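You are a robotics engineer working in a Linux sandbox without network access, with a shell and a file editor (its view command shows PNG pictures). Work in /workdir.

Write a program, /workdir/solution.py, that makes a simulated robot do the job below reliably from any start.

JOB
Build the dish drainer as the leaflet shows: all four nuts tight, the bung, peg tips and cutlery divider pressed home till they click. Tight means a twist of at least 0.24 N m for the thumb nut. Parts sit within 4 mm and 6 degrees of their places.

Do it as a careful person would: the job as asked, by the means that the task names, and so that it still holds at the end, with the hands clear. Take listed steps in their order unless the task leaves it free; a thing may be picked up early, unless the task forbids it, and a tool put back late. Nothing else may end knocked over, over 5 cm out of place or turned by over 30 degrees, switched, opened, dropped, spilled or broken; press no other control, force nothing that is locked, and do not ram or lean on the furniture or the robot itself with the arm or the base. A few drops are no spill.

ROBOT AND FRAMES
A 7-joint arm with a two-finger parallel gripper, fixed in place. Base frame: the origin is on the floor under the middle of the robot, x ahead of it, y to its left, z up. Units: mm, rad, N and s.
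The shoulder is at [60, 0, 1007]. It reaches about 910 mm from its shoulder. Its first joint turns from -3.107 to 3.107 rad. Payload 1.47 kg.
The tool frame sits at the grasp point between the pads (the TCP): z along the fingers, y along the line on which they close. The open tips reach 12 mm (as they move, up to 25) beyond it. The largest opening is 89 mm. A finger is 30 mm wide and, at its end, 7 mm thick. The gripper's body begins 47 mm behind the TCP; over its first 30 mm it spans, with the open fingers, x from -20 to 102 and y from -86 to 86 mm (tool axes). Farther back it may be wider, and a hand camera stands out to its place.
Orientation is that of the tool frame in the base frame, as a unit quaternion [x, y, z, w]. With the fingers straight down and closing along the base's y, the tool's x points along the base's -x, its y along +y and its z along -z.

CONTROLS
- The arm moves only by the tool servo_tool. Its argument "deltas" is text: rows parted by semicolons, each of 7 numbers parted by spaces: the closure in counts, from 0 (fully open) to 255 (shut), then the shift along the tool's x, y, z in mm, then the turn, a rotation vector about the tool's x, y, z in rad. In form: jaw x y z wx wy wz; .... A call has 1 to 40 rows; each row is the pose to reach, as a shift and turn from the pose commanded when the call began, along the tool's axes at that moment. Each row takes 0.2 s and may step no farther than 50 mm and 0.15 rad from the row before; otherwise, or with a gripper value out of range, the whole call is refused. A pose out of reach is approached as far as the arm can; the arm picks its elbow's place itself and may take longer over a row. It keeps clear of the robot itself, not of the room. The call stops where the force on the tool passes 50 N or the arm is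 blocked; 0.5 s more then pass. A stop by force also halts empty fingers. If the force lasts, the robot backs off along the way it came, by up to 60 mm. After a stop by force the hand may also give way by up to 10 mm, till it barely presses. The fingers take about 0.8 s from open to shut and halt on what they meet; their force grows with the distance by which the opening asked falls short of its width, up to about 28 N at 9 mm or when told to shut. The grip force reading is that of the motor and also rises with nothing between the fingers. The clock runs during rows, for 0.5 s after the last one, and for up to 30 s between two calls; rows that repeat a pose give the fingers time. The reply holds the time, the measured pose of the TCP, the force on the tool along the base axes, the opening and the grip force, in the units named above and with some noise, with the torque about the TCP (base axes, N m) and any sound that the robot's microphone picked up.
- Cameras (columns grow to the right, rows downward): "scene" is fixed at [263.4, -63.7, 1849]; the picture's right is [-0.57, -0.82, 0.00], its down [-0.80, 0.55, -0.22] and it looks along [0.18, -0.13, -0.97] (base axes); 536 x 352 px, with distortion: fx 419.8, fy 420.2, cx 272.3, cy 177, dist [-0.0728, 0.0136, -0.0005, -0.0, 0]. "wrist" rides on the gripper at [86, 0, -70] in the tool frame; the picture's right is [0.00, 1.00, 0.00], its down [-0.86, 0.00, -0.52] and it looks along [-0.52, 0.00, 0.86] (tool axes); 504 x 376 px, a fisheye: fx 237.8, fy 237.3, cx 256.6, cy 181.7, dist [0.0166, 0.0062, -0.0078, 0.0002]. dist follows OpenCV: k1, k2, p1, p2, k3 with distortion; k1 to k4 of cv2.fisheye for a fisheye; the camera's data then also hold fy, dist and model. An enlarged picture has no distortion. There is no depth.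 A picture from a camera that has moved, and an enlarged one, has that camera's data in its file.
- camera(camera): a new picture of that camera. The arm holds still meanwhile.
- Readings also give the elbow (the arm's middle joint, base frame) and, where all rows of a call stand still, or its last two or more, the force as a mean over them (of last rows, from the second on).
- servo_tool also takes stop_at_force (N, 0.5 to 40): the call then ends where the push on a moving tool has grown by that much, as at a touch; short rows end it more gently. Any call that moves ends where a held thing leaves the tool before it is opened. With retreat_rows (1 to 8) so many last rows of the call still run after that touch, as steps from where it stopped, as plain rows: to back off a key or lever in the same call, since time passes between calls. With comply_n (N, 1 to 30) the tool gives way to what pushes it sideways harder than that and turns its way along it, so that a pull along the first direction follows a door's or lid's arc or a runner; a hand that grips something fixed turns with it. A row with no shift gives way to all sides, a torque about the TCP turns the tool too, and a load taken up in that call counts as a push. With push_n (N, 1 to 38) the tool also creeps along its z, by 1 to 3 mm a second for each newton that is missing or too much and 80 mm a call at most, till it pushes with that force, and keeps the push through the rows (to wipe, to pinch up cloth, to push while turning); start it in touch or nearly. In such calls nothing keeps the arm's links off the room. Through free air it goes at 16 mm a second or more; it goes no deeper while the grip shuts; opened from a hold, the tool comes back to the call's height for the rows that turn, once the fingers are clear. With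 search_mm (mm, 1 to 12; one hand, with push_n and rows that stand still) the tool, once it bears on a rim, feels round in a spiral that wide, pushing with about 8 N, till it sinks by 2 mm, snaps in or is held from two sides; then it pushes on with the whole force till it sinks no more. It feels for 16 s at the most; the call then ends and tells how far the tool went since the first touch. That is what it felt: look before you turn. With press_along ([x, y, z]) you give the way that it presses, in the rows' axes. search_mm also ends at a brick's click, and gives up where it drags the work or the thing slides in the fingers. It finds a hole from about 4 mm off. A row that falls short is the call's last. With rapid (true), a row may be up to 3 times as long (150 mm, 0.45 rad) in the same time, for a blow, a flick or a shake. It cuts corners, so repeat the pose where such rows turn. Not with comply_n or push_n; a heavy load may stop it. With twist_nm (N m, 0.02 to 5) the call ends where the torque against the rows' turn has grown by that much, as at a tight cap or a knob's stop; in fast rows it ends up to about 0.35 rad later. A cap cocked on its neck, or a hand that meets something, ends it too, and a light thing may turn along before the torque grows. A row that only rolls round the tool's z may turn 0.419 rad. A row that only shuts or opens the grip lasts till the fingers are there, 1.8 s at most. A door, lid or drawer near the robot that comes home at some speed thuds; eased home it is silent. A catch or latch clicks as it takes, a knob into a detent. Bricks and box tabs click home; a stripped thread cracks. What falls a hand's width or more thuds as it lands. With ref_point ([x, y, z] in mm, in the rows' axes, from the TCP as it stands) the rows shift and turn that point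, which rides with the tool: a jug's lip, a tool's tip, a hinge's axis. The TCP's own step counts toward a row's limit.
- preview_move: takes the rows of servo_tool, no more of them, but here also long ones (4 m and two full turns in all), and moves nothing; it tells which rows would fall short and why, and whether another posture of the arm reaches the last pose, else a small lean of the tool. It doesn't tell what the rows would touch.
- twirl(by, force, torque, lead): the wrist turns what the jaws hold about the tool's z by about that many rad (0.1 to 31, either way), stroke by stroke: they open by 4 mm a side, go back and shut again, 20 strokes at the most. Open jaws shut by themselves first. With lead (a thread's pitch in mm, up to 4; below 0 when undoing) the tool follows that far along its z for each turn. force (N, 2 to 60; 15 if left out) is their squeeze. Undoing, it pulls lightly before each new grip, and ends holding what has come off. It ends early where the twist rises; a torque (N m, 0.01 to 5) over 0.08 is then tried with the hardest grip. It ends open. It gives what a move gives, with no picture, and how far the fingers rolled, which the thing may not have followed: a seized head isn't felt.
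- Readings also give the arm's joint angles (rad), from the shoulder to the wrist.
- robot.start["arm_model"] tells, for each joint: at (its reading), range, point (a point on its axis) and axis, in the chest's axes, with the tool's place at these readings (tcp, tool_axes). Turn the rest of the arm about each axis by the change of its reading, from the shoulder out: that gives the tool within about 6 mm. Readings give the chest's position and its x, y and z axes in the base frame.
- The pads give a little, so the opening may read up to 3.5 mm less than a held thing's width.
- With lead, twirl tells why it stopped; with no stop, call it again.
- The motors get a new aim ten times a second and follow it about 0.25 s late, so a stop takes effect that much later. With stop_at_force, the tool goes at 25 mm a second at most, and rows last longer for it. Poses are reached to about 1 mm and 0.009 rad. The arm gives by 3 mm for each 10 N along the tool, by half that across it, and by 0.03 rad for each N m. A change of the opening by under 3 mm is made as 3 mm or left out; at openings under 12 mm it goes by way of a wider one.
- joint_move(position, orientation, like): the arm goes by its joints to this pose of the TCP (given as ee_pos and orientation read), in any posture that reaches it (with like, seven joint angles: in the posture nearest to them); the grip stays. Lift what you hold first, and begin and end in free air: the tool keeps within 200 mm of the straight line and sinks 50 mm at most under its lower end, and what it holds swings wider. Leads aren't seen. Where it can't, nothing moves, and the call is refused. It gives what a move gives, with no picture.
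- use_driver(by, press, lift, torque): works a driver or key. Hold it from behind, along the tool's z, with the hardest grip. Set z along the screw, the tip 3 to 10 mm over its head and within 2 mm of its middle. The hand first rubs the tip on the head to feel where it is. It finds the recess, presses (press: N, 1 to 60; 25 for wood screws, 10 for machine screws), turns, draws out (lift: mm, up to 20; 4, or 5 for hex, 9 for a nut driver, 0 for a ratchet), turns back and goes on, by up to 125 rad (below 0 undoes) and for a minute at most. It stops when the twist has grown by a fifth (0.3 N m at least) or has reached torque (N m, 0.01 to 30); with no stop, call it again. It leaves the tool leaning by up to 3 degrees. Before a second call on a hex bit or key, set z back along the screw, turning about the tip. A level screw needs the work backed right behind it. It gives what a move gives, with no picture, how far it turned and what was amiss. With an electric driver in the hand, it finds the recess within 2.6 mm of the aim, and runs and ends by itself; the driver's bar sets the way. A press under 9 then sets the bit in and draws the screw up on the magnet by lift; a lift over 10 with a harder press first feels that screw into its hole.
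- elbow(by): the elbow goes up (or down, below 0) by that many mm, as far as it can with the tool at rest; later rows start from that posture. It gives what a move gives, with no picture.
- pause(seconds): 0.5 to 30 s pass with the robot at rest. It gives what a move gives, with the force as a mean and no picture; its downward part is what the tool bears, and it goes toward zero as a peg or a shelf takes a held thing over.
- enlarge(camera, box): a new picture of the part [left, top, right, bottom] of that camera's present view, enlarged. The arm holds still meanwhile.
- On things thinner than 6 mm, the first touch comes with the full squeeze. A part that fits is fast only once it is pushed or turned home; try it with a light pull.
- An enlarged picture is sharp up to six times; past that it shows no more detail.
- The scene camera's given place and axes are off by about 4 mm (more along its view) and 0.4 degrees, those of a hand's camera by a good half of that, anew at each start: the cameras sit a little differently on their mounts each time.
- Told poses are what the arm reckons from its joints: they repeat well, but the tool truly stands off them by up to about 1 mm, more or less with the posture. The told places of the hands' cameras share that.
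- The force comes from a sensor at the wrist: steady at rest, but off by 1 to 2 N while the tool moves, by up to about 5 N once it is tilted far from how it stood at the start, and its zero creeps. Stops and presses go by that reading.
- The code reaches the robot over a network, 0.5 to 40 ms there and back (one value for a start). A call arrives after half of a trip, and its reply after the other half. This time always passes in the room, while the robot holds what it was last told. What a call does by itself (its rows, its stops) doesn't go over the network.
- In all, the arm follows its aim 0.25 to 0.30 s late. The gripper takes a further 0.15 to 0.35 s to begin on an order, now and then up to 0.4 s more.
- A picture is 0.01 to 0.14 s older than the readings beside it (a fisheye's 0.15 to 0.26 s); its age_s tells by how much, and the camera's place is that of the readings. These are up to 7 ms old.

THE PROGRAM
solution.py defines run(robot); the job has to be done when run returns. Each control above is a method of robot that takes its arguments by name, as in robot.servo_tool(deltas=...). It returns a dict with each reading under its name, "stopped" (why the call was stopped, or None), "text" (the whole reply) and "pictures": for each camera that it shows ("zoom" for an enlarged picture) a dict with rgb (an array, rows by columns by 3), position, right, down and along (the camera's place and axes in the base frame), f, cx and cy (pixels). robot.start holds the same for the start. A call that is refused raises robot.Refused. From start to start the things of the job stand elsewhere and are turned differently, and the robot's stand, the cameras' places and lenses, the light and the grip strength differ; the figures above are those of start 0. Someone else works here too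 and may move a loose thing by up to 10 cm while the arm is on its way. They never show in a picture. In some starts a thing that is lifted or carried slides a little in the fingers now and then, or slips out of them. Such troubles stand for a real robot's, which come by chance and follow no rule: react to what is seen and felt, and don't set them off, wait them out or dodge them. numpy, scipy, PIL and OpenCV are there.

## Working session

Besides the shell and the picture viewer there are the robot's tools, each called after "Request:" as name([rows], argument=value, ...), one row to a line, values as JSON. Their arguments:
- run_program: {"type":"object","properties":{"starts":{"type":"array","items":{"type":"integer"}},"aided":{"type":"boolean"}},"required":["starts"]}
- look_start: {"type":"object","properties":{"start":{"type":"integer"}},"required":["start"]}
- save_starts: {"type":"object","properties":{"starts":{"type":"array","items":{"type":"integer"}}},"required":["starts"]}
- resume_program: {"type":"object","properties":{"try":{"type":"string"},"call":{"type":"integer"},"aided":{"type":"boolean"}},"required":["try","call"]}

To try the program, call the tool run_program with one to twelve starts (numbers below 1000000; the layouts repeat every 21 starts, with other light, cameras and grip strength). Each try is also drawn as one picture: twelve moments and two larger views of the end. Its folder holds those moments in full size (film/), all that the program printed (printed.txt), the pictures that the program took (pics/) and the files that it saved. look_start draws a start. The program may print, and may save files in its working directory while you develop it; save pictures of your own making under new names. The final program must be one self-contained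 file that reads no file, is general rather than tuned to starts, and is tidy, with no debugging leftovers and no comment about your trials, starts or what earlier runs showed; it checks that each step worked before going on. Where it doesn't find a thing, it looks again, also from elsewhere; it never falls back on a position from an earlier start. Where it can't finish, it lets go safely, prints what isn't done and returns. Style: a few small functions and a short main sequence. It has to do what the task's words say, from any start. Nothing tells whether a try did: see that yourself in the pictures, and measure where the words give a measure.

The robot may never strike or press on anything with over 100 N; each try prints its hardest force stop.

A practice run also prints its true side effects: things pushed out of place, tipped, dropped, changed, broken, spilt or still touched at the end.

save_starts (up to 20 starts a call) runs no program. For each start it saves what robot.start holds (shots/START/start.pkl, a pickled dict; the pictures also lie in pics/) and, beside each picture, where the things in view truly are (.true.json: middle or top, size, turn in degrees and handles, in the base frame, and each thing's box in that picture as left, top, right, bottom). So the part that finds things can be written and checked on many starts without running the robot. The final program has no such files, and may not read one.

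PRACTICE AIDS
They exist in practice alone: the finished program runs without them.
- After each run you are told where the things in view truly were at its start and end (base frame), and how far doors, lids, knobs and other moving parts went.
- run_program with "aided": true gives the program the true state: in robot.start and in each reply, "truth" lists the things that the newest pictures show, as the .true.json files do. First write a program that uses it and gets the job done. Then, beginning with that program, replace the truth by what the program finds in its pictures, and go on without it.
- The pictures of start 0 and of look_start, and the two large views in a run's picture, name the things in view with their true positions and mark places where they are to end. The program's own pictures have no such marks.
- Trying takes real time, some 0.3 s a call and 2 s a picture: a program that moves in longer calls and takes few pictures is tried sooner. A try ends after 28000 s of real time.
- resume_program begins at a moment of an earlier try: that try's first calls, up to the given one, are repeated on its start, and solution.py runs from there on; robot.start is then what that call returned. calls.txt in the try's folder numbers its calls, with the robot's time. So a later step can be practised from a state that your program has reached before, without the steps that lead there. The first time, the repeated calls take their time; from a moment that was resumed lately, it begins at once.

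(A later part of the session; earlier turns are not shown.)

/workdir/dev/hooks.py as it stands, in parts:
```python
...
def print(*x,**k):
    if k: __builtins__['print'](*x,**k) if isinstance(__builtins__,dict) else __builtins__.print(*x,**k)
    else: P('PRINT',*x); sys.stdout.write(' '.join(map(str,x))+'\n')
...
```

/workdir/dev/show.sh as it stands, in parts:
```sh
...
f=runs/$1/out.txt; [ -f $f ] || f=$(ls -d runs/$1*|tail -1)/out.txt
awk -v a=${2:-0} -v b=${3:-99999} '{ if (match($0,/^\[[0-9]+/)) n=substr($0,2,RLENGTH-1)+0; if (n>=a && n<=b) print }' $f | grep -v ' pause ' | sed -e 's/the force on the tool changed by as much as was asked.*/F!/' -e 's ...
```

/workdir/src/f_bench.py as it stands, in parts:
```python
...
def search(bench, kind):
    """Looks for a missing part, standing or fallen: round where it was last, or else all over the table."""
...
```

Request:
run_program(starts=[116,117,118,119,120,121,122,123,124,125,126,127])

```text
start 116: the program ran to its end; ended at 1117 s after 692 calls; force stops 0; side effects: none; picture: runs/052_start116/film.png
truly, at the start (base frame, mm): dish drainer base middle [499.0, -117.0, 761.0], turned -90.0 degrees; bamboo rail middle [544.0, 107.0, 749.0], turned -178.0 degrees; bamboo rail middle [311.0, 274.0, 749.0], turned 92.0 degrees; plate hoop middle [451.0, -423.0, 795.0], turned -96.0 degrees; plate hoop middle [447.0, -459.0, 795.0], turned -96.0 degrees; plate hoop middle [444.0, -495.0, 795.0], turned -96.0 degrees; plate hoop middle [441.0, -526.0, 795.0], turned -96.0 degrees; plate hoop middle [437.0, -567.0, 795.0], turned -96.0 degrees; glass peg middle [549.0, -443.0, 801.0], turned -96.0 degrees; glass peg middle [544.0, -502.0, 801.0], turned -96.0 degrees; glass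 peg middle [538.0, -562.0, 801.0], turned -96.0 degrees; cutlery cup middle [416.0, 211.0, 790.0], turned -5.0 degrees; drain bung middle [329.0, -185.0, 753.0], turned 169.0 degrees; thumb nut middle [303.0, -45.0, 748.0], turned 43.0 degrees; thumb nut middle [314.0, -367.0, 748.0], turned 133.0 degrees; thumb nut middle [414.0, -313.0, 748.0], turned -122.0 degrees
truly, at the end (base frame, mm): dish drainer base middle [497.0, -117.0, 761.0], turned -90.0 degrees; bamboo rail middle [509.0, -117.0, 762.0], turned 90.0 degrees; bamboo rail middle [419.0, -117.0, 762.0], turned -90.0 degrees; plate hoop middle [465.0, -117.0, 804.0], turned -89.0 degrees; plate hoop middle [464.0, -81.0, 804.0], turned -89.0 degrees; plate hoop middle [465.0, -189.0, 804.0], turned -90.0 degrees; plate hoop middle [465.0, -153.0, 804.0], turned -90.0 degrees; plate hoop middle [463.0, -45.0, 804.0], turned -90.0 degrees; glass peg middle [571.0, 1.0, 810.0], turned -30.0 degrees; glass peg middle [571.0, -71.0, 810.0], turned -74.0 degrees; glass peg middle [572.0, -142.0, 810.0], turned -105.0 degrees; cutlery cup middle [572.0, -222.0, 803.0], turned -80.0 degrees; drain bung middle [464.0, -135.0, 767.0], turned -175.0 degrees; thumb nut middle [508.0, 3.0, 779.0], turned 50.0 degrees; thumb nut middle [419.0, -237.0, 779.0], turned 171.0 degrees; thumb nut middle [509.0, -237.0, 779.0], turned 159.0 degrees

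start 117: the program ran to its end; ended at 1201 s after 777 calls; force stops 0; side effects: none; picture: runs/052_start117/film.png
truly, at the start (base frame, mm): dish drainer base middle [473.0, 411.0, 761.0], turned -53.0 degrees; bamboo rail middle [246.0, 495.0, 749.0], turned -143.0 degrees; bamboo rail middle [226.0, 629.0, 749.0], turned 56.0 degrees; plate hoop middle [597.0, 155.0, 795.0], turned -42.0 degrees; plate hoop middle [623.0, 131.0, 795.0], turned -42.0 degrees; plate hoop middle [650.0, 107.0, 795.0], turned -42.0 degrees; plate hoop middle [673.0, 86.0, 795.0], turned -42.0 degrees; plate hoop middle [703.0, 58.0, 795.0], turned -42.0 degrees; glass peg middle [671.0, 223.0, 801.0], turned -42.0 degrees; glass peg middle [716.0, 182.0, 801.0], turned -42.0 degrees; glass peg middle [760.0, 142.0, 801.0], turned -42.0 degrees; cutlery cup middle [20.0, 637.0, 790.0], turned 66.0 degrees; drain bung middle [503.0, 50.0, 753.0], turned -8.0 degrees; thumb nut middle [258.0, 363.0, 748.0], turned -63.0 degrees; thumb nut middle [470.0, 176.0, 748.0], turned 123.0 degrees; thumb nut middle [381.0, 229.0, 748.0], turned 155.0 degrees
truly, at the end (base frame, mm): dish drainer base middle [473.0, 410.0, 761.0], turned -53.0 degrees; bamboo rail middle [482.0, 418.0, 762.0], turned -53.0 degrees; bamboo rail middle [410.0, 363.0, 762.0], turned 127.0 degrees; plate hoop middle [448.0, 388.0, 804.0], turned -53.0 degrees; plate hoop middle [425.0, 418.0, 804.0], turned -53.0 degrees; plate hoop middle [488.0, 335.0, 804.0], turned -53.0 degrees; plate hoop middle [468.0, 361.0, 804.0], turned -53.0 degrees; plate hoop middle [403.0, 448.0, 804.0], turned -53.0 degrees; glass peg middle [505.0, 492.0, 810.0], turned 22.0 degrees; glass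 peg middle [462.0, 549.0, 810.0], turned 22.0 degrees; glass peg middle [548.0, 434.0, 810.0], turned 22.0 degrees; cutlery cup middle [596.0, 369.0, 803.0], turned -32.0 degrees; drain bung middle [457.0, 376.0, 767.0], turned 74.0 degrees; thumb nut middle [410.0, 513.0, 779.0], turned -79.0 degrees; thumb nut middle [483.0, 267.0, 779.0], turned 107.0 degrees; thumb nut middle [555.0, 321.0, 779.0], turned 155.0 degrees

start 118: the program ran to its end; ended at 1125 s after 723 calls; force stops 0; side effects: none; picture: runs/052_start118/film.png
truly, at the start (base frame, mm): dish drainer base middle [466.0, 335.0, 761.0], turned -45.0 degrees; bamboo rail middle [317.0, 470.0, 749.0], turned 47.0 degrees; bamboo rail middle [230.0, 529.0, 749.0], turned 35.0 degrees; plate hoop middle [615.0, 109.0, 795.0], turned -52.0 degrees; plate hoop middle [638.0, 81.0, 795.0], turned -52.0 degrees; plate hoop middle [660.0, 53.0, 795.0], turned -52.0 degrees; plate hoop middle [679.0, 28.0, 795.0], turned -52.0 degrees; plate hoop middle [705.0, -4.0, 795.0], turned -52.0 degrees; glass peg middle [700.0, 164.0, 801.0], turned -52.0 degrees; glass peg middle [737.0, 117.0, 801.0], turned -52.0 degrees; glass peg middle [774.0, 69.0, 801.0], turned -52.0 degrees; cutlery cup middle [190.0, 629.0, 790.0], turned -149.0 degrees; drain bung middle [363.0, 121.0, 753.0], turned -159.0 degrees; thumb nut middle [536.0, 126.0, 748.0], turned -54.0 degrees; thumb nut middle [313.0, 166.0, 748.0], turned -66.0 degrees; thumb nut middle [305.0, 232.0, 748.0], turned 73.0 degrees
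truly, at the end (base frame, mm): dish drainer base middle [466.0, 334.0, 761.0], turned -45.0 degrees; bamboo rail middle [474.0, 342.0, 762.0], turned -44.0 degrees; bamboo rail middle [411.0, 278.0, 762.0], turned -45.0 degrees; plate hoop middle [443.0, 310.0, 804.0], turned -44.0 degrees; plate hoop middle [419.0, 334.0, 804.0], turned -44.0 degrees; plate hoop middle [494.0, 259.0, 804.0], turned -44.0 degrees; plate hoop middle [467.0, 286.0, 804.0], turned -44.0 degrees; plate hoop middle [391.0, 361.0, 804.0], turned -44.0 degrees; glass peg middle [434.0, 470.0, 810.0], turned 16.0 degrees; glass peg middle [485.0, 419.0, 810.0], turned -30.0 degrees; glass peg middle [537.0, 369.0, 810.0], turned -60.0 degrees; cutlery cup middle [593.0, 312.0, 803.0], turned 135.0 degrees; drain bung middle [455.0, 298.0, 767.0], turned -143.0 degrees; thumb nut middle [496.0, 194.0, 779.0], turned -167.0 degrees; thumb nut middle [325.0, 363.0, 779.0], turned -59.0 degrees; thumb nut middle [389.0, 427.0, 779.0], turned 68.0 degrees

start 119: the program ran to its end; ended at 1122 s after 709 calls; force stops 0; side effects: none; picture: runs/052_start119/film.png
truly, at the start (base frame, mm): dish drainer base middle [457.0, 316.0, 761.0], turned -45.0 degrees; bamboo rail middle [262.0, 384.0, 749.0], turned -134.0 degrees; bamboo rail middle [60.0, 590.0, 749.0], turned 124.0 degrees; plate hoop middle [645.0, 91.0, 795.0], turned -53.0 degrees; plate hoop middle [667.0, 62.0, 795.0], turned -53.0 degrees; plate hoop middle [689.0, 34.0, 795.0], turned -53.0 degrees; plate hoop middle [708.0, 9.0, 795.0], turned -53.0 degrees; plate hoop middle [732.0, -23.0, 795.0], turned -53.0 degrees; glass peg middle [730.0, 144.0, 801.0], turned -53.0 degrees; glass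 peg middle [767.0, 96.0, 801.0], turned -53.0 degrees; glass peg middle [803.0, 49.0, 801.0], turned -53.0 degrees; cutlery cup middle [376.0, 622.0, 790.0], turned 32.0 degrees; drain bung middle [636.0, 198.0, 753.0], turned -74.0 degrees; thumb nut middle [315.0, 215.0, 748.0], turned -37.0 degrees; thumb nut middle [513.0, 76.0, 748.0], turned 132.0 degrees; thumb nut middle [430.0, 35.0, 748.0], turned 29.0 degrees
truly, at the end (base frame, mm): dish drainer base middle [457.0, 316.0, 761.0], turned -45.0 degrees; bamboo rail middle [465.0, 324.0, 762.0], turned 135.0 degrees; bamboo rail middle [402.0, 261.0, 762.0], turned -45.0 degrees; plate hoop middle [434.0, 292.0, 804.0], turned -45.0 degrees; plate hoop middle [409.0, 317.0, 804.0], turned -45.0 degrees; plate hoop middle [483.0, 244.0, 804.0], turned -45.0 degrees; plate hoop middle [459.0, 267.0, 804.0], turned -45.0 degrees; plate hoop middle [383.0, 343.0, 804.0], turned -45.0 degrees; glass peg middle [426.0, 452.0, 810.0], turned 15.0 degrees; glass peg middle [477.0, 401.0, 810.0], turned 0.0 degrees; glass peg middle [528.0, 350.0, 810.0], turned -14.0 degrees; cutlery cup middle [584.0, 293.0, 803.0], turned -43.0 degrees; drain bung middle [446.0, 280.0, 767.0], turned -119.0 degrees; thumb nut middle [381.0, 409.0, 779.0], turned -45.0 degrees; thumb nut middle [487.0, 176.0, 779.0], turned 125.0 degrees; thumb nut middle [317.0, 346.0, 779.0], turned 68.0 degrees

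start 120: the program ran to its end; ended at 1271 s after 801 calls; force stops 0; side effects: none; picture: runs/052_start120/film.png
truly, at the start (base frame, mm): dish drainer base middle [540.0, -102.0, 761.0], turned -83.0 degrees; bamboo rail middle [421.0, 99.0, 749.0], turned 0.0 degrees; bamboo rail middle [519.0, 158.0, 749.0], turned -6.0 degrees; plate hoop middle [502.0, -340.0, 795.0], turned -94.0 degrees; plate hoop middle [500.0, -376.0, 795.0], turned -94.0 degrees; plate hoop middle [498.0, -412.0, 795.0], turned -94.0 degrees; plate hoop middle [496.0, -443.0, 795.0], turned -94.0 degrees; plate hoop middle [493.0, -484.0, 795.0], turned -94.0 degrees; glass peg middle [602.0, -356.0, 801.0], turned -94.0 degrees; glass peg middle [598.0, -416.0, 801.0], turned -94.0 degrees; glass peg middle [594.0, -476.0, 801.0], turned -94.0 degrees; cutlery cup middle [597.0, 325.0, 790.0], turned -132.0 degrees; drain bung middle [309.0, -414.0, 753.0], turned 22.0 degrees; thumb nut middle [361.0, 265.0, 748.0], turned -12.0 degrees; thumb nut middle [373.0, -92.0, 748.0], turned 160.0 degrees; thumb nut middle [345.0, -227.0, 748.0], turned 176.0 degrees
truly, at the end (base frame, mm): dish drainer base middle [538.0, -102.0, 761.0], turned -83.0 degrees; bamboo rail middle [462.0, -111.0, 762.0], turned -83.0 degrees; bamboo rail middle [550.0, -100.0, 762.0], turned -83.0 degrees; plate hoop middle [506.0, -105.0, 804.0], turned -83.0 degrees; plate hoop middle [502.0, -71.0, 804.0], turned -83.0 degrees; plate hoop middle [514.0, -177.0, 804.0], turned -83.0 degrees; plate hoop middle [510.0, -141.0, 804.0], turned -83.0 degrees; plate hoop middle [498.0, -34.0, 804.0], turned -83.0 degrees; glass peg middle [607.0, -48.0, 810.0], turned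 -99.0 degrees; glass peg middle [599.0, 24.0, 810.0], turned -24.0 degrees; glass peg middle [616.0, -119.0, 810.0], turned -83.0 degrees; cutlery cup middle [626.0, -199.0, 803.0], turned 160.0 degrees; drain bung middle [508.0, -124.0, 767.0], turned 59.0 degrees; thumb nut middle [475.0, -230.0, 779.0], turned -89.0 degrees; thumb nut middle [447.0, 8.0, 779.0], turned 174.0 degrees; thumb nut middle [564.0, -220.0, 779.0], turned 160.0 degrees
trying again: the rail did not go in
trying again: the nut slipped out of the fingers
trying again: the hoop has moved in the fingers
trying again: the hoop has moved in the fingers

start 121: the program ran to its end; ended at 1198 s after 756 calls; force stops 0; side effects: none; picture: runs/052_start121/film.png
truly, at the start (base frame, mm): dish drainer base middle [478.0, 366.0, 761.0], turned -45.0 degrees; bamboo rail middle [274.0, 502.0, 749.0], turned 50.0 degrees; bamboo rail middle [137.0, 707.0, 749.0], turned 144.0 degrees; plate hoop middle [597.0, 141.0, 795.0], turned -45.0 degrees; plate hoop middle [623.0, 115.0, 795.0], turned -45.0 degrees; plate hoop middle [648.0, 90.0, 795.0], turned -45.0 degrees; plate hoop middle [670.0, 67.0, 795.0], turned -45.0 degrees; plate hoop middle [699.0, 39.0, 795.0], turned -45.0 degrees; glass peg middle [675.0, 204.0, 801.0], turned -45.0 degrees; glass peg middle [717.0, 162.0, 801.0], turned -45.0 degrees; glass peg middle [759.0, 119.0, 801.0], turned -45.0 degrees; cutlery cup middle [380.0, 739.0, 790.0], turned 114.0 degrees; drain bung middle [575.0, 6.0, 753.0], turned -129.0 degrees; thumb nut middle [355.0, 216.0, 748.0], turned -168.0 degrees; thumb nut middle [233.0, 374.0, 748.0], turned -41.0 degrees; thumb nut middle [470.0, 142.0, 748.0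], turned -169.0 degrees
truly, at the end (base frame, mm): dish drainer base middle [477.0, 365.0, 761.0], turned -45.0 degrees; bamboo rail middle [485.0, 373.0, 762.0], turned -45.0 degrees; bamboo rail middle [421.0, 310.0, 762.0], turned -45.0 degrees; plate hoop middle [453.0, 342.0, 804.0], turned -45.0 degrees; plate hoop middle [428.0, 367.0, 804.0], turned -45.0 degrees; plate hoop middle [504.0, 291.0, 804.0], turned -45.0 degrees; plate hoop middle [478.0, 315.0, 804.0], turned -45.0 degrees; plate hoop middle [402.0, 392.0, 804.0], turned -45.0 degrees; glass peg middle [497.0, 450.0, 810.0], turned 30.0 degrees; glass peg middle [446.0, 501.0, 810.0], turned 16.0 degrees; glass peg middle [548.0, 399.0, 810.0], turned -17.0 degrees; cutlery cup middle [605.0, 341.0, 803.0], turned 129.0 degrees; drain bung middle [466.0, 329.0, 767.0], turned 51.0 degrees; thumb nut middle [570.0, 288.0, 779.0], turned -174.0 degrees; thumb nut middle [401.0, 458.0, 779.0], turned -48.0 degrees; thumb nut middle [337.0, 395.0, 779.0], turned -145.0 degrees
trying again: the rail slipped out of the fingers
trying again: the rail did not go in
trying again: the hoop did not go in

start 122: the program ran to its end; ended at 1204 s after 786 calls; force stops 0; side effects: none; picture: runs/052_start122/film.png
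truly, at the start (base frame, mm): dish drainer base middle [454.0, -185.0, 761.0], turned -89.0 degrees; bamboo rail middle [422.0, 5.0, 749.0], turned 0.0 degrees; bamboo rail middle [381.0, 95.0, 749.0], turned 3.0 degrees; plate hoop middle [384.0, -495.0, 795.0], turned -88.0 degrees; plate hoop middle [385.0, -531.0, 795.0], turned -88.0 degrees; plate hoop middle [387.0, -567.0, 795.0], turned -88.0 degrees; plate hoop middle [388.0, -598.0, 795.0], turned -88.0 degrees; plate hoop middle [390.0, -639.0, 795.0], turned -88.0 degrees; glass peg middle [484.0, -500.0, 801.0], turned -88.0 degrees; glass peg middle [487.0, -560.0, 801.0], turned -88.0 degrees; glass peg middle [489.0, -620.0, 801.0], turned -88.0 degrees; cutlery cup middle [537.0, 180.0, 790.0], turned -70.0 degrees; drain bung middle [237.0, -687.0, 753.0], turned -8.0 degrees; thumb nut middle [250.0, -97.0, 748.0], turned -95.0 degrees; thumb nut middle [247.0, -256.0, 748.0], turned 44.0 degrees; thumb nut middle [262.0, -149.0, 748.0], turned 78.0 degrees
truly, at the end (base frame, mm): dish drainer base middle [453.0, -186.0, 761.0], turned -88.0 degrees; bamboo rail middle [465.0, -185.0, 762.0], turned -88.0 degrees; bamboo rail middle [375.0, -188.0, 762.0], turned -88.0 degrees; plate hoop middle [419.0, -150.0, 804.0], turned -88.0 degrees; plate hoop middle [418.0, -114.0, 804.0], turned -88.0 degrees; plate hoop middle [421.0, -222.0, 804.0], turned -88.0 degrees; plate hoop middle [420.0, -183.0, 804.0], turned -88.0 degrees; plate hoop middle [422.0, -259.0, 804.0], turned 92.0 degrees; glass peg middle [525.0, -66.0, 810.0], turned -43.0 degrees; glass peg middle [526.0, -138.0, 810.0], turned -74.0 degrees; glass peg middle [528.0, -210.0, 810.0], turned -89.0 degrees; cutlery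 cup middle [530.0, -290.0, 803.0], turned -144.0 degrees; drain bung middle [420.0, -205.0, 767.0], turned 38.0 degrees; thumb nut middle [378.0, -308.0, 779.0], turned -133.0 degrees; thumb nut middle [371.0, -68.0, 779.0], turned 85.0 degrees; thumb nut middle [461.0, -65.0, 779.0], turned 102.0 degrees
trying again: the rail did not go in
trying again: the nut is not as it was
trying again: the nut did not go in

start 123: the program ran to its end; ended at 1125 s after 761 calls; force stops 0; side effects: none; picture: runs/052_start123/film.png
truly, at the start (base frame, mm): dish drainer base middle [546.0, 94.0, 761.0], turned 91.0 degrees; bamboo rail middle [496.0, 296.0, 749.0], turned 6.0 degrees; bamboo rail middle [698.0, 394.0, 749.0], turned -6.0 degrees; plate hoop middle [608.0, -175.0, 795.0], turned -106.0 degrees; plate hoop middle [598.0, -210.0, 795.0], turned -106.0 degrees; plate hoop middle [588.0, -245.0, 795.0], turned -106.0 degrees; plate hoop middle [580.0, -275.0, 795.0], turned -106.0 degrees; plate hoop middle [569.0, -314.0, 795.0], turned -106.0 degrees; glass peg middle [701.0, -211.0, 801.0], turned -106.0 degrees; glass peg middle [685.0, -269.0, 801.0], turned -106.0 degrees; glass peg middle [669.0, -327.0, 801.0], turned -106.0 degrees; cutlery cup middle [347.0, 547.0, 790.0], turned -93.0 degrees; drain bung middle [321.0, -297.0, 753.0], turned -147.0 degrees; thumb nut middle [385.0, 179.0, 748.0], turned -125.0 degrees; thumb nut middle [507.0, 395.0, 748.0], turned 133.0 degrees; thumb nut middle [345.0, 28.0, 748.0], turned -95.0 degrees
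truly, at the end (base frame, mm): dish drainer base middle [545.0, 94.0, 761.0], turned 91.0 degrees; bamboo rail middle [533.0, 93.0, 762.0], turned 91.0 degrees; bamboo rail middle [623.0, 96.0, 762.0], turned 92.0 degrees; plate hoop middle [578.0, 94.0, 804.0], turned -88.0 degrees; plate hoop middle [579.0, 59.0, 804.0], turned -89.0 degrees; plate hoop middle [576.0, 166.0, 804.0], turned -88.0 degrees; plate hoop middle [577.0, 132.0, 804.0], turned -88.0 degrees; plate hoop middle [580.0, 21.0, 804.0], turned -88.0 degrees; glass peg middle [469.0, 118.0, 810.0], turned -44.0 degrees; glass peg middle [472.0, -26.0, 810.0], turned -29.0 degrees; glass peg middle [470.0, 46.0, 810.0], turned -29.0 degrees; cutlery cup middle [468.0, 198.0, 803.0], turned -106.0 degrees; drain bung middle [577.0, 112.0, 767.0], turned -85.0 degrees; thumb nut middle [626.0, -24.0, 779.0], turned -145.0 degrees; thumb nut middle [530.0, 213.0, 779.0], turned 110.0 degrees; thumb nut middle [536.0, -27.0, 779.0], turned -102.0 degrees
trying again: the rail did not go in
trying again: the nut is not as it was
trying again: the nut slipped out of the fingers
trying again: the hoop has moved in the fingers

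start 124: the program ran to its end; ended at 1088 s after 701 calls; force stops 0; side effects: none; picture: runs/052_start124/film.png
truly, at the start (base frame, mm): dish drainer base middle [487.0, -31.0, 761.0], turned -90.0 degrees; bamboo rail middle [557.0, 182.0, 749.0], turned -4.0 degrees; bamboo rail middle [532.0, 277.0, 749.0], turned -11.0 degrees; plate hoop middle [609.0, -333.0, 795.0], turned -114.0 degrees; plate hoop middle [594.0, -366.0, 795.0], turned -114.0 degrees; plate hoop middle [579.0, -399.0, 795.0], turned -114.0 degrees; plate hoop middle [566.0, -427.0, 795.0], turned -114.0 degrees; plate hoop middle [549.0, -464.0, 795.0], turned -114.0 degrees; glass peg middle [696.0, -383.0, 801.0], turned -114.0 degrees; glass peg middle [671.0, -438.0, 801.0], turned -114.0 degrees; glass peg middle [646.0, -493.0, 801.0], turned -114.0 degrees; cutlery cup middle [488.0, 383.0, 790.0], turned 124.0 degrees; drain bung middle [666.0, -195.0, 753.0], turned -156.0 degrees; thumb nut middle [677.0, 82.0, 748.0], turned -5.0 degrees; thumb nut middle [307.0, -109.0, 748.0], turned -10.0 degrees; thumb nut middle [424.0, -275.0, 748.0], turned 109.0 degrees
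truly, at the end (base frame, mm): dish drainer base middle [486.0, -33.0, 761.0], turned -90.0 degrees; bamboo rail middle [498.0, -33.0, 762.0], turned -90.0 degrees; bamboo rail middle [408.0, -33.0, 762.0], turned -90.0 degrees; plate hoop middle [453.0, -33.0, 804.0], turned -90.0 degrees; plate hoop middle [453.0, 3.0, 804.0], turned -90.0 degrees; plate hoop middle [453.0, -102.0, 804.0], turned -90.0 degrees; plate hoop middle [453.0, -67.0, 804.0], turned -90.0 degrees; plate hoop middle [453.0, 39.0, 804.0], turned -90.0 degrees; glass peg middle [560.0, 85.0, 810.0], turned -60.0 degrees; glass peg middle [560.0, 13.0, 810.0], turned -75.0 degrees; glass peg middle [560.0, -59.0, 810.0], turned -74.0 degrees; cutlery cup middle [560.0, -138.0, 803.0], turned 34.0 degrees; drain bung middle [453.0, -51.0, 767.0], turned -126.0 degrees; thumb nut middle [498.0, 87.0, 779.0], turned -147.0 degrees; thumb nut middle [408.0, 87.0, 779.0], turned 26.0 degrees; thumb nut middle [498.0, -153.0, 779.0], turned 116.0 degrees

start 125: the program ran to its end; ended at 1162 s after 739 calls; force stops 0; side effects: none; picture: runs/052_start125/film.png
truly, at the start (base frame, mm): dish drainer base middle [473.0, -45.0, 761.0], turned -90.0 degrees; bamboo rail middle [488.0, 161.0, 749.0], turned 1.0 degrees; bamboo rail middle [505.0, 266.0, 749.0], turned -1.0 degrees; plate hoop middle [456.0, -328.0, 795.0], turned -91.0 degrees; plate hoop middle [455.0, -364.0, 795.0], turned -91.0 degrees; plate hoop middle [455.0, -400.0, 795.0], turned -91.0 degrees; plate hoop middle [454.0, -432.0, 795.0], turned -91.0 degrees; plate hoop middle [453.0, -472.0, 795.0], turned -91.0 degrees; glass peg middle [556.0, -340.0, 801.0], turned -91.0 degrees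; glass peg middle [555.0, -400.0, 801.0], turned -91.0 degrees; glass peg middle [553.0, -460.0, 801.0], turned -91.0 degrees; cutlery cup middle [471.0, 346.0, 790.0], turned 164.0 degrees; drain bung middle [309.0, -94.0, 753.0], turned 101.0 degrees; thumb nut middle [306.0, -18.0, 748.0], turned -97.0 degrees; thumb nut middle [320.0, -244.0, 748.0], turned 147.0 degrees; thumb nut middle [434.0, -246.0, 748.0], turned 33.0 degrees
truly, at the end (base frame, mm): dish drainer base middle [472.0, -45.0, 761.0], turned -90.0 degrees; bamboo rail middle [484.0, -45.0, 762.0], turned -90.0 degrees; bamboo rail middle [394.0, -45.0, 762.0], turned 90.0 degrees; plate hoop middle [440.0, -47.0, 804.0], turned -90.0 degrees; plate hoop middle [439.0, -9.0, 804.0], turned -90.0 degrees; plate hoop middle [440.0, -115.0, 804.0], turned -90.0 degrees; plate hoop middle [440.0, -81.0, 804.0], turned -90.0 degrees; plate hoop middle [439.0, 27.0, 804.0], turned -90.0 degrees; glass peg middle [547.0, 1.0, 810.0], turned -61.0 degrees; glass peg middle [547.0, 73.0, 810.0], turned -15.0 degrees; glass peg middle [546.0, -71.0, 810.0], turned -90.0 degrees; cutlery cup middle [546.0, -150.0, 803.0], turned 58.0 degrees; drain bung middle [439.0, -63.0, 767.0], turned 101.0 degrees; thumb nut middle [484.0, 75.0, 779.0], turned -89.0 degrees; thumb nut middle [394.0, 75.0, 779.0], turned -129.0 degrees; thumb nut middle [394.0, -165.0, 779.0], turned -96.0 degrees
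trying again: the rail is not as it was
trying again: the rail did not go in

start 126: the program ran to its end; ended at 1195 s after 771 calls; force stops 0; side effects: none; picture: runs/052_start126/film.png
truly, at the start (base frame, mm): dish drainer base middle [542.0, -187.0, 761.0], turned -86.0 degrees; bamboo rail middle [521.0, 47.0, 749.0], turned 11.0 degrees; bamboo rail middle [595.0, 145.0, 749.0], turned 177.0 degrees; plate hoop middle [490.0, -449.0, 795.0], turned -91.0 degrees; plate hoop middle [490.0, -485.0, 795.0], turned -91.0 degrees; plate hoop middle [489.0, -521.0, 795.0], turned -91.0 degrees; plate hoop middle [489.0, -553.0, 795.0], turned -91.0 degrees; plate hoop middle [488.0, -593.0, 795.0], turned -91.0 degrees; glass peg middle [590.0, -461.0, 801.0], turned -91.0 degrees; glass peg middle [589.0, -521.0, 801.0], turned -91.0 degrees; glass peg middle [588.0, -581.0, 801.0], turned -91.0 degrees; cutlery cup middle [586.0, 233.0, 790.0], turned -13.0 degrees; drain bung middle [273.0, -30.0, 753.0], turned 136.0 degrees; thumb nut middle [339.0, -70.0, 748.0], turned -116.0 degrees; thumb nut middle [329.0, -369.0, 748.0], turned -27.0 degrees; thumb nut middle [328.0, -174.0, 748.0], turned -103.0 degrees
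truly, at the end (base frame, mm): dish drainer base middle [541.0, -187.0, 761.0], turned -86.0 degrees; bamboo rail middle [553.0, -186.0, 762.0], turned -86.0 degrees; bamboo rail middle [462.0, -191.0, 762.0], turned -86.0 degrees; plate hoop middle [505.0, -153.0, 804.0], turned -86.0 degrees; plate hoop middle [503.0, -117.0, 804.0], turned -86.0 degrees; plate hoop middle [508.0, -189.0, 804.0], turned -86.0 degrees; plate hoop middle [510.0, -224.0, 804.0], turned 93.0 degrees; plate hoop middle [513.0, -261.0, 804.0], turned 94.0 degrees; glass peg middle [607.0, -64.0, 810.0], turned -41.0 degrees; glass peg middle [612.0, -136.0, 810.0], turned -101.0 degrees; glass peg middle [617.0, -208.0, 810.0], turned -102.0 degrees; cutlery cup middle [622.0, -287.0, 803.0], turned -86.0 degrees; drain bung middle [509.0, -207.0, 767.0], turned 125.0 degrees; thumb nut middle [544.0, -66.0, 779.0], turned -122.0 degrees; thumb nut middle [471.0, -312.0, 779.0], turned -16.0 degrees; thumb nut middle [561.0, -306.0, 779.0], turned -54.0 degrees
trying again: the nut is not as it was

start 127: the program ran to its end; ended at 1171 s after 757 calls; force stops 0; side effects: none; picture: runs/052_start127/film.png
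truly, at the start (base frame, mm): dish drainer base middle [427.0, 306.0, 761.0], turned -52.0 degrees; bamboo rail middle [324.0, 508.0, 749.0], turned 40.0 degrees; bamboo rail middle [270.0, 563.0, 749.0], turned 36.0 degrees; plate hoop middle [600.0, 113.0, 795.0], turned -50.0 degrees; plate hoop middle [623.0, 85.0, 795.0], turned -50.0 degrees; plate hoop middle [647.0, 58.0, 795.0], turned -50.0 degrees; plate hoop middle [667.0, 34.0, 795.0], turned -50.0 degrees; plate hoop middle [693.0, 3.0, 795.0], turned -50.0 degrees; glass peg middle [683.0, 170.0, 801.0], turned -50.0 degrees; glass peg middle [721.0, 124.0, 801.0], turned -50.0 degrees; glass peg middle [760.0, 79.0, 801.0], turned -50.0 degrees; cutlery cup middle [256.0, 673.0, 790.0], turned 19.0 degrees; drain bung middle [432.0, 63.0, 753.0], turned 75.0 degrees; thumb nut middle [168.0, 429.0, 748.0], turned -139.0 degrees; thumb nut middle [78.0, 457.0, 748.0], turned 83.0 degrees; thumb nut middle [516.0, -21.0, 748.0], turned 11.0 degrees
truly, at the end (base frame, mm): dish drainer base middle [426.0, 305.0, 761.0], turned -52.0 degrees; bamboo rail middle [436.0, 313.0, 762.0], turned 128.0 degrees; bamboo rail middle [365.0, 257.0, 762.0], turned 128.0 degrees; plate hoop middle [400.0, 285.0, 804.0], turned -52.0 degrees; plate hoop middle [378.0, 313.0, 804.0], turned -51.0 degrees; plate hoop middle [443.0, 230.0, 804.0], turned -52.0 degrees; plate hoop middle [422.0, 256.0, 804.0], turned -52.0 degrees; plate hoop middle [355.0, 344.0, 804.0], turned -52.0 degrees; glass peg middle [412.0, 444.0, 810.0], turned 23.0 degrees; glass peg middle [456.0, 387.0, 810.0], turned 52.0 degrees; glass peg middle [501.0, 330.0, 810.0], turned -22.0 degrees; cutlery cup middle [549.0, 267.0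, 803.0], turned -75.0 degrees; drain bung middle [411.0, 271.0, 767.0], turned 127.0 degrees; thumb nut middle [362.0, 408.0, 779.0], turned -168.0 degrees; thumb nut middle [291.0, 352.0, 779.0], turned 52.0 degrees; thumb nut middle [509.0, 218.0, 779.0], turned 37.0 degrees
trying again: the nut is not as it was
trying again: the hoop has moved in the fingers
trying again: the divider slipped out of the fingers
```

```bash
cd /workdir; ls runs/052_start116; for d in runs/052_start*; do echo -n "$d snaps $(grep -c 'heard: snap' $d/out.txt) twists "; grep TWIST $d/out.txt | awk '{printf "%s ",$NF}'; echo -n " maxF "; python - "$d" <<'E'
import re,sys
m=0
for l in open(sys.argv[1]+'/out.txt'):
    g=re.search(r' F (\S+) (\S+) (\S+) T',l)
    if g: m=max(m,sum(float(v)**2 for v in g.groups())**.5)
print('%.0f'%m, set(re.findall(r'heard: (\w+)',open(sys.argv[1]+'/out.txt').read())))
E
done; grep -h 'fit inspect HOOP' runs/052_start{122,124,117}/out.txt | cut -c1-150
```

```text
calls.txt
film
film.png
fits
out.txt
pics
printed.txt
solution.py
state_118.pkl
state_178.pkl
state_232.pkl
state_287.pkl
state_29.pkl
state_342.pkl
state_369.pkl
state_396.pkl
state_421.pkl
state_447.pkl
state_473.pkl
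state_498.pkl
state_524.pkl
state_549.pkl
state_581.pkl
state_60.pkl
state_606.pkl
state_635.pkl
state_659.pkl
state_91.pkl
runs/052_start116 snaps 5 twists 0.34 0.35 0.35 0.35  maxF 36 {'snap'}
runs/052_start117 snaps 5 twists 0.37 0.34 0.36 0.35  maxF 33 {'snap'}
runs/052_start118 snaps 5 twists 0.34 0.34 0.39 0.35  maxF 37 {'snap'}
runs/052_start119 snaps 5 twists 0.40 0.36 0.36 0.34  maxF 29 {'snap'}
runs/052_start120 snaps 5 twists 0.34 0.39 0.43 0.38  maxF 34 {'snap'}
runs/052_start121 snaps 5 twists 0.38 0.35 0.35 0.40  maxF 25 {'snap'}
runs/052_start122 snaps 5 twists 0.36 0.34 0.36 0.41  maxF 33 {'snap'}
runs/052_start123 snaps 5 twists 0.34 0.43 0.36 0.37  maxF 31 {'snap'}
runs/052_start124 snaps 5 twists 0.39 0.35 0.40 0.34  maxF 32 {'snap'}
runs/052_start125 snaps 5 twists 0.39 0.35 0.34 0.39  maxF 32 {'snap'}
runs/052_start126 snaps 5 twists 0.38 0.36 0.36 0.38  maxF 37 {'snap'}
runs/052_start127 snaps 5 twists 0.35 0.36 0.41 0.37  maxF 29 {'snap'}
[452 662]    fit inspect HOOP [116] 0.82 at [ 417.94 -114.57  753.02] d [ 0.18 -0.22  0.12] [ 0.13  0.25 -0.07] 0.2s
[478 708]    fit inspect HOOP [125] 0.80 at [ 418.54 -150.42  752.83] d [ 0.16 -0.09 -0.07] [0.03 0.28 0.17] 0.2s
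[504 754]    fit inspect HOOP [134] 0.71 at [ 419.77 -186.63  753.06] d [ 0.14 -0.33  0.16] [ 0.1   0.24 -0.25] 0.2s
[529 798]    fit inspect HOOP [143] 0.77 at [ 420.89 -222.25  753.25] d [0.14 0.14 0.35] [-0.12  0.2  -0.06] 0.2s
[554 844]    fit inspect HOOP [152] 0.71 at [ 421.53 -258.34  752.72] d [ 0.02 -0.06 -0.18] [-0.02 -0.12 -0.12] 0.2s
[377 577]    fit inspect HOOP [77] 0.82 at [453.06  38.85 753.3 ] d [0.1  0.07 0.4 ] [-0.01  0.15 -0.19] 0.2s
[403 622]    fit inspect HOOP [86] 0.81 at [453.08   2.84 753.29] d [0.12 0.08 0.39] [-0.    0.21 -0.02] 0.2s
[429 665]    fit inspect HOOP [95] 0.79 at [453.04 -32.91 753.09] d [ 0.14 -0.02  0.19] [ 0.01  0.34 -0.03] 0.2s
[455 707]    fit inspect HOOP [104] 0.80 at [453.16 -68.8  753.37] d [0.13 0.11 0.47] [ 0.    0.29 -0.03] 0.2s
[481 748]    fit inspect HOOP [113] 0.80 at [ 453.21 -105.16  753.  ] d [ 0.09 -0.18  0.1 ] [ 0.2   0.2  -0.24] 0.2s
[433 656]    fit inspect HOOP [103] 0.82 at [403.55 448.94 754.68] d [0.   0.07 0.28] [-0.01 -0.15  0.44] 0.2s
[459 703]    fit inspect HOOP [112] 0.80 at [425.53 420.11 754.56] d [ 0.1  -0.03  0.16] [ 1.81 -0.22  0.21] 0.2s
[486 748]    fit inspect HOOP [121] 0.78 at [447.05 391.36 754.47] d [-0.07  0.09  0.07] [ 2.65 -0.21  0.18] 0.2s
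[514 792]    fit inspect HOOP [130] 0.80 at [469.1  362.29 755.04] d [ 0.13 -0.07  0.64] [ 0.06 -0.13  0.18] 0.2s
[540 833]    fit inspect HOOP [139] 0.82 at [490.95 333.11 754.24] d [ 0.15 -0.2  -0.16] [-2.87 -0.16  0.19] 0.2s
```

```bash
cd /workdir; cat dev/tile.py; ls runs/052_start116/film; python -c "
from PIL import Image
print(Image.open('runs/052_start116/film.png').size)
import glob
for f in sorted(glob.glob('runs/052_start116/film/*'))[-4:]: print(f,Image.open(f).size)"
```

```text
import sys, cv2, numpy as np
out=sys.argv[1]; cols=int(sys.argv[2]); sc=float(sys.argv[3])
ims=[]
for f in sys.argv[4:]:
    im=cv2.imread(f)
    im=cv2.resize(im,None,fx=sc,fy=sc,interpolation=cv2.INTER_CUBIC if sc>1 else cv2.INTER_AREA)
    cv2.putText(im,f.split('/')[-1][:-4],(3,14),0,0.45,(0,255,255),1)
    ims.append(im)
H=max(i.shape[0] for i in ims);W=max(i.shape[1] for i in ims)
ims=[np.pad(i,((0,H-i.shape[0]),(0,W-i.shape[1]),(0,0))) for i in ims]
while len(ims)%cols: ims.append(np.zeros_like(ims[0]))
cv2.imwrite(out,np.vstack([np.hstack(ims[i:i+cols]) for i in range(0,len(ims),cols)]))
00_0s.png
01_54s.png
02_90s.png
03_136s.png
04_201s.png
05_280s.png
06_352s.png
07_489s.png
08_675s.png
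09_838s.png
10_982s.png
11_1117s.png
(1280, 1000)
runs/052_start116/film/08_675s.png (640, 400)
runs/052_start116/film/09_838s.png (640, 400)
runs/052_start116/film/10_982s.png (640, 400)
runs/052_start116/film/11_1117s.png (640, 400)
```

```bash
cd /workdir; python - <<'E'
import cv2,glob,numpy as np
ims=[]
for d in sorted(glob.glob('runs/052_start*')):
    im=cv2.imread(d+'/film.png')[600:,:640]
    im=cv2.resize(im,None,fx=.7,fy=.7,interpolation=cv2.INTER_AREA); cv2.putText(im,d[-3:],(3,270),0,0.6,(0,255,255),2); ims.append(im)
cv2.imwrite('/tmp/ends.png',np.vstack([np.hstack(ims[i:i+3]) for i in range(0,12,3)]))
E
```

```text
(no output)
```

View /workdir/runs/052_start120/film.png

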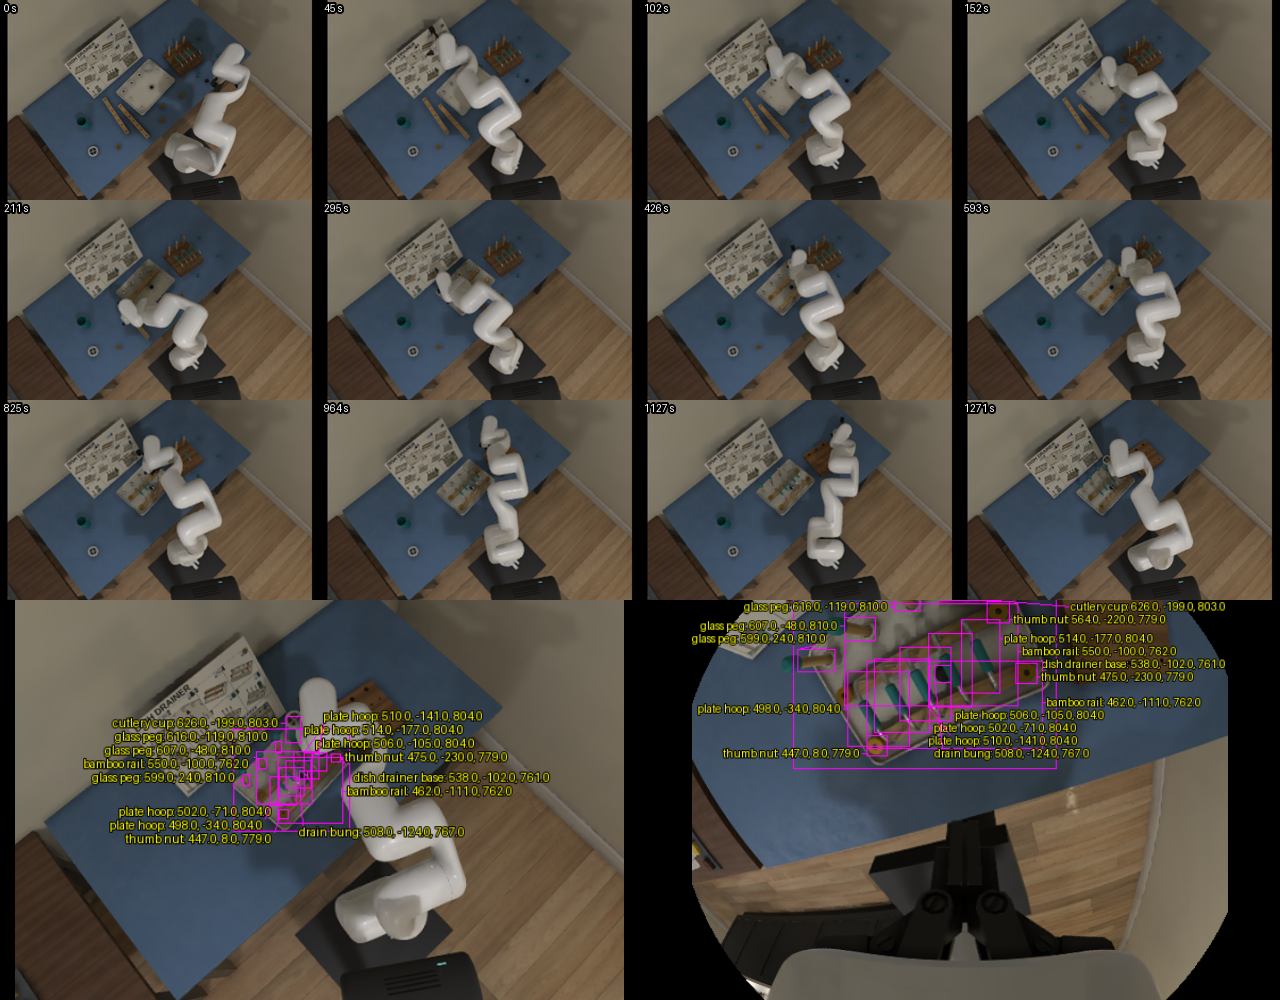

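```bash
cd /workdir; grep -h 'slipped out' runs/*/printed.txt | sort | uniq -c; python - <<'E'
import glob,re
for f in sorted(glob.glob('runs/046*/out.txt')+glob.glob('runs/05[12]*/out.txt')):
    L=open(f).read().split('\n')
    for i,l in enumerate(L):
        if 'slipped out' in l:
            print(f[5:-8],l[:70])
            prev=[x for x in L[:i] if 'servo' in x or 'WAY' in x][-3:]
            for x in prev: print('      ',re.sub(r' J\S+','',x)[:150])
            nxt=[x for x in L[i:] if 'chose' in x][:1]
            for x in nxt: print('    ->',x[:100])
E
```

```text
      2 trying again: the divider slipped out of the fingers
      3 trying again: the hoop slipped out of the fingers
      5 trying again: the nut slipped out of the fingers
      4 trying again: the rail slipped out of the fingers
      1 trying again: the tip slipped out of the fingers
051_start106 [311 466] PRINT trying again: the nut slipped out of the fingers
       [309 462]    servo 3 255 0 0 -24 -0 0 0  > 592.9 -122.4 792.4 F -0.1 0.5 0.1 T 0.01 w 25.3
       [309 462]    WAY nut corners 1 n 19 z [25, 26, 37, 37, 37, 37, 37, 37, 42, 42, 42, 42, 42, 42, 42, 47, 58, 58, 64] 64
       [310 464]    servo 20 255 -222 -237 -39.4 -0.0001 -0.0002 -0.666  > 592.9 -122.3 792.2 F 0.2 0.3 0.1 T 0.0 w 0.0 stopped in row 1: the held thing left
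    -> [311 466]    chose nut [ 593. -122.  740.] polar [547.08   0.04   0.     0.  ] at [ 0.  0. 28.] 0.7s
051_start106 [701 1083] PRINT trying again: the divider slipped out of the fingers
       [699 1076]    servo 3 255 -0 -0 -24 -0 0 0  > 146.6 591.2 792.8 F -0.3 0.7 -0.1 T 0.01 w 58.1
       [699 1076]    WAY divider corners 3 n 55 z [23, 26, 26, 36, 37, 37, 37, 37, 37, 37, 129] 135
       [700 1082]    servo 40 255 -263 555 -13.9 0.0005 -0.0012 0.828  > 153.9 514.3 795.8 F 0.1 1.2 0.2 T 0.01 w 10.3 stopped in row 6: the held thing left 
    -> [708 1089]    chose divider [150. 576. 740.] polar [582.82  -0.08  -0.     0.  ] at [-0. -0. 28.] 1.
051_start108 [567 887] PRINT trying again: the tip slipped out of the fingers
       [565 881]    servo 4 255 3.59 -0 -23.7 -0 0 -0  > 449.8 179.6 792.2 F 0.8 0.0 -0.6 T 0.03 w 17.7
       [565 881]    WAY tip corners 2 n 38 z [25, 26, 26, 26, 26, 26, 26, 26, 26, 26, 26, 94, 144] 150
       [566 886]    servo 40 255 240 -352 -84.4 0.0758 0.0014 -0.499  > 405.1 247.3 794.2 F 0.8 -0.2 -0.5 T 0.03 w 0.0 stopped in row 6: the held thing left 
    -> [574 893]    chose tip [721. -41. 740.] polar [663.11  -0.06   0.     0.15] at [ 1.  0. 29.] 0.7s
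051_start115 [104 162] PRINT trying again: the rail slipped out of the fingers
       [102 159]    servo 4 163 0 0 19.5 0 0 -0 {'stop_at_force': 8} > 478.2 107.1 768.6 F -0.1 0.0 0.1 T -0.01 w 31.6 stops so far: 1, the hardest at 50 N
       [103 160]    servo 1 255 0 0 0 0 0 0  > 478.2 107.0 768.7 F 0.0 -0.1 0.0 T -0.02 w 24.0 stops so far: 1, the hardest at 50 N
       [104 162]    servo 4 255 0 0 -24 0 -0 -0  > 478.5 106.9 792.3 F -0.1 -0.1 -0.1 T -0.01 w 0.0 stops so far: 1, the hardest at 50 N stopped in row 4: th
    -> [104 162]    chose rail [478. 107. 740.] polar [431.51   0.35  -0.     0.  ] at [-0. -0. 28.] 0.2s
052_start120 [232 362] PRINT trying again: the nut slipped out of the fingers
       [230 356]    servo 3 255 -0 -0 -24 0 -0 -0  > 344.6 -226.2 792.3 F 0.4 -0.7 -0.4 T 0.0 w 25.3
       [230 356]    WAY nut corners 0 n 14 z [24, 26, 26, 27, 36, 47, 58, 58, 58, 58, 58, 58, 58, 64] 64
       [231 361]    servo 13 255 152 -161 -40.2 -0.0005 -0.0026 -0.386  > 495.3 -221.9 827.2 F 0.3 -0.2 -0.6 T 0.0 w 0.0 stopped in row 10: the held thing le
    -> [247 375]    chose nut [ 453. -222.  760.] polar [445.32  -0.54   0.     0.6 ] at [-1.  2. 32.] 2.3s
052_start121 [99 167] PRINT trying again: the rail slipped out of the fingers
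       [97 165]    servo 4 163 0 0 19.5 -0 -0 0 {'stop_at_force': 8} > 136.8 706.8 768.8 F 0.1 0.2 0.9 T -0.01 w 31.6
       [98 166]    servo 1 255 0 0 0 0 0 0  > 136.7 706.7 768.5 F 0.3 -0.1 0.8 T -0.01 w 24.0
       [99 167]    servo 3 255 -0 0 -24 0 -0 0  > 136.4 706.9 791.9 F 0.0 0.0 0.6 T -0.01 w 0.0 stopped in row 3: the held thing left the tool; the commanded
    -> [99 167]    chose rail [137. 707. 740.] polar [711.15  -1.05  -0.    -0.  ] at [ 0.  0. 28.] 0.2s
052_start123 [345 494] PRINT trying again: the nut slipped out of the fingers
       [343 491]    servo 4 135 0 0 17.6 0 -0 0 {'stop_at_force': 8} > 291.0 108.2 768.2 F -0.4 0.4 0.1 T 0.01 w 41.5
       [344 493]    servo 1 255 0 0 0 0 0 0  > 290.9 108.1 768.3 F -0.6 0.4 0.3 T 0.01 w 25.2
       [345 494]    servo 3 255 0 -0 -24 -0 0 -0  > 291.1 107.8 792.7 F -0.2 0.3 0.0 T 0.01 w 0.0 stopped in row 3: the held thing left the tool; the command
    -> [345 494]    chose nut [291. 108. 740.] polar [254.65  -0.61   0.     0.  ] at [-0.  0. 28.] 0.6s
052_start127 [717 1111] PRINT trying again: the divider slipped out of the fingers
       [715 1103]    servo 4 255 0 0 -24 0 -0 -0  > 147.1 591.5 791.6 F 0.0 -0.5 -0.4 T -0.02 w 56.0
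       [715 1103]    WAY divider corners 3 n 55 z [24, 26, 26, 36, 38, 38, 38, 38, 38, 38, 129] 135
       [716 1110]    servo 40 255 -398 467 -13.8 0.0001 -0.0003 0.833  > 164.8 407.3 794.1 F 0.2 -0.2 -0.1 T -0.01 w 1.6 stopped in row 11: the held thing le
    -> [724 1118]    chose divider [158. 462. 740.] polar [472.35   0.04  -0.     0.  ] at [-0. -0. 28.] 2.
```

```bash
cd /workdir; grep -n '^\[56[2-9] ' runs/051_start108/out.txt | sed 's/ J[-0-9.,]*//' | cut -c1-330; sed -n '564,568p' runs/051_start108/calls.txt | cut -c1-700; cat dev/x7.py
```

```text
688:[562 877]    servo 1 148 -0.64 0.0353 4.79 0.0005 -0.0003 -0.0019  > 450.1 179.5 791.5 F 0.8 -0.2 -0.7 T 0.03 w 37.7
689:[563 878]    servo 5 148 -3.5 0 23.1 -0 -0 -0 {'stop_at_force': 8} > 450.3 180.0 768.3 F 0.8 0.1 -0.4 T 0.03 w 37.7
690:[564 880]    servo 1 255 0 0 0 0 0 0  > 450.3 180.1 768.4 F 0.7 0.2 0.0 T 0.03 w 17.7
691:[565 881]    servo 4 255 3.59 -0 -23.7 -0 0 -0  > 449.8 179.6 792.2 F 0.8 0.0 -0.6 T 0.03 w 17.7
692:[565 881]    WAY tip corners 2 n 38 z [25, 26, 26, 26, 26, 26, 26, 26, 26, 26, 26, 94, 144] 150
693:[566 886]    servo 40 255 240 -352 -84.4 0.0758 0.0014 -0.499  > 405.1 247.3 794.2 F 0.8 -0.2 -0.5 T 0.03 w 0.0 stopped in row 6: the held thing left the tool; the commanded pose is now the measured one
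694:[567 887]    pause {'seconds': 0.5} > 405.1 247.4 794.2 F 0.9 -0.1 -0.6 T 0.04 w 0.0 heard: thud, thud, thud, thud
695:[567 887] PRINT trying again: the tip slipped out of the fingers
696:[568 888]    servo 3 255 14.8 0.401 -94.2 0 -0 -0  > 404.3 247.7 889.9 F 0.7 -0.1 -0.7 T 0.03 w 0.0
697:[569 890]    servo 6 0 -90.8 43.2 -166 -0.0319 -0.0248 0.25  > 344.3 140.3 1039.6 F 0.6 -0.1 -0.3 T 0.02 w 88.4
564 879.5 s servo_tool
565 880.8 s servo_tool
566 885.6 s servo_tool
567 886.6 s pause
568 887.8 s servo_tool

def run(robot):
    b=LOAD(robot,'/workdir/runs/046_start92/state_448.pkl'); a=b.arm; a.aim=a.tool; a.jaw=255
    step=PLAN[9]; b.base.pose=shift(0.3,-0.6)@b.base.pose
    seat=shift(0.5,-0.8)@b.base.pose@step.seat
    b.held=Thing(HOOP,inv(a.tool)@shift(z=22)@seat); b.taken=Thing(HOOP,b.holder.pose)
    P('tool',a.tool[:3,3],to_polar(a.tool)[3:]*57.3)
    sight_held(b); sight_held(b); sight_held(b)
    seat=sight_seat(b,step,seat)
    P('HELD',to_twist(inv(turn(x=np.pi))@b.held.pose)[:3],np.degrees(to_twist(b.held.pose@turn(x=np.pi))[3:]),'seat',seat[:3,3],np.degrees(heading(seat)))
    P('err',to_twist(inv(seat)@a.tool@b.held.pose)*[1,1,1,57,57,57])
    SNAP(a.zoom(apply(seat,[(45,0,18),(45,0,40)]),8),[(HOOP.shape,a.tool@b.held.pose),(step.host,seat)],'near foot')
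    t0=np.array(a.now['torque'])
    for k in range(4):
        a.lift(-2.5,1); a.rest()
        P('height %.1f'%(inv(seat)@a.tool@b.held.pose)[2,3],'torque in seat axes',(np.array(a.now['torque'])-t0)@seat[:3,:3],'F',np.array(a.now['force'])@seat[:3,:3])
        if a.now['force'][2]>5: break
    SNAP(a.zoom(apply(seat,[(45,0,18),(45,0,40)]),8),[],'near foot')
```

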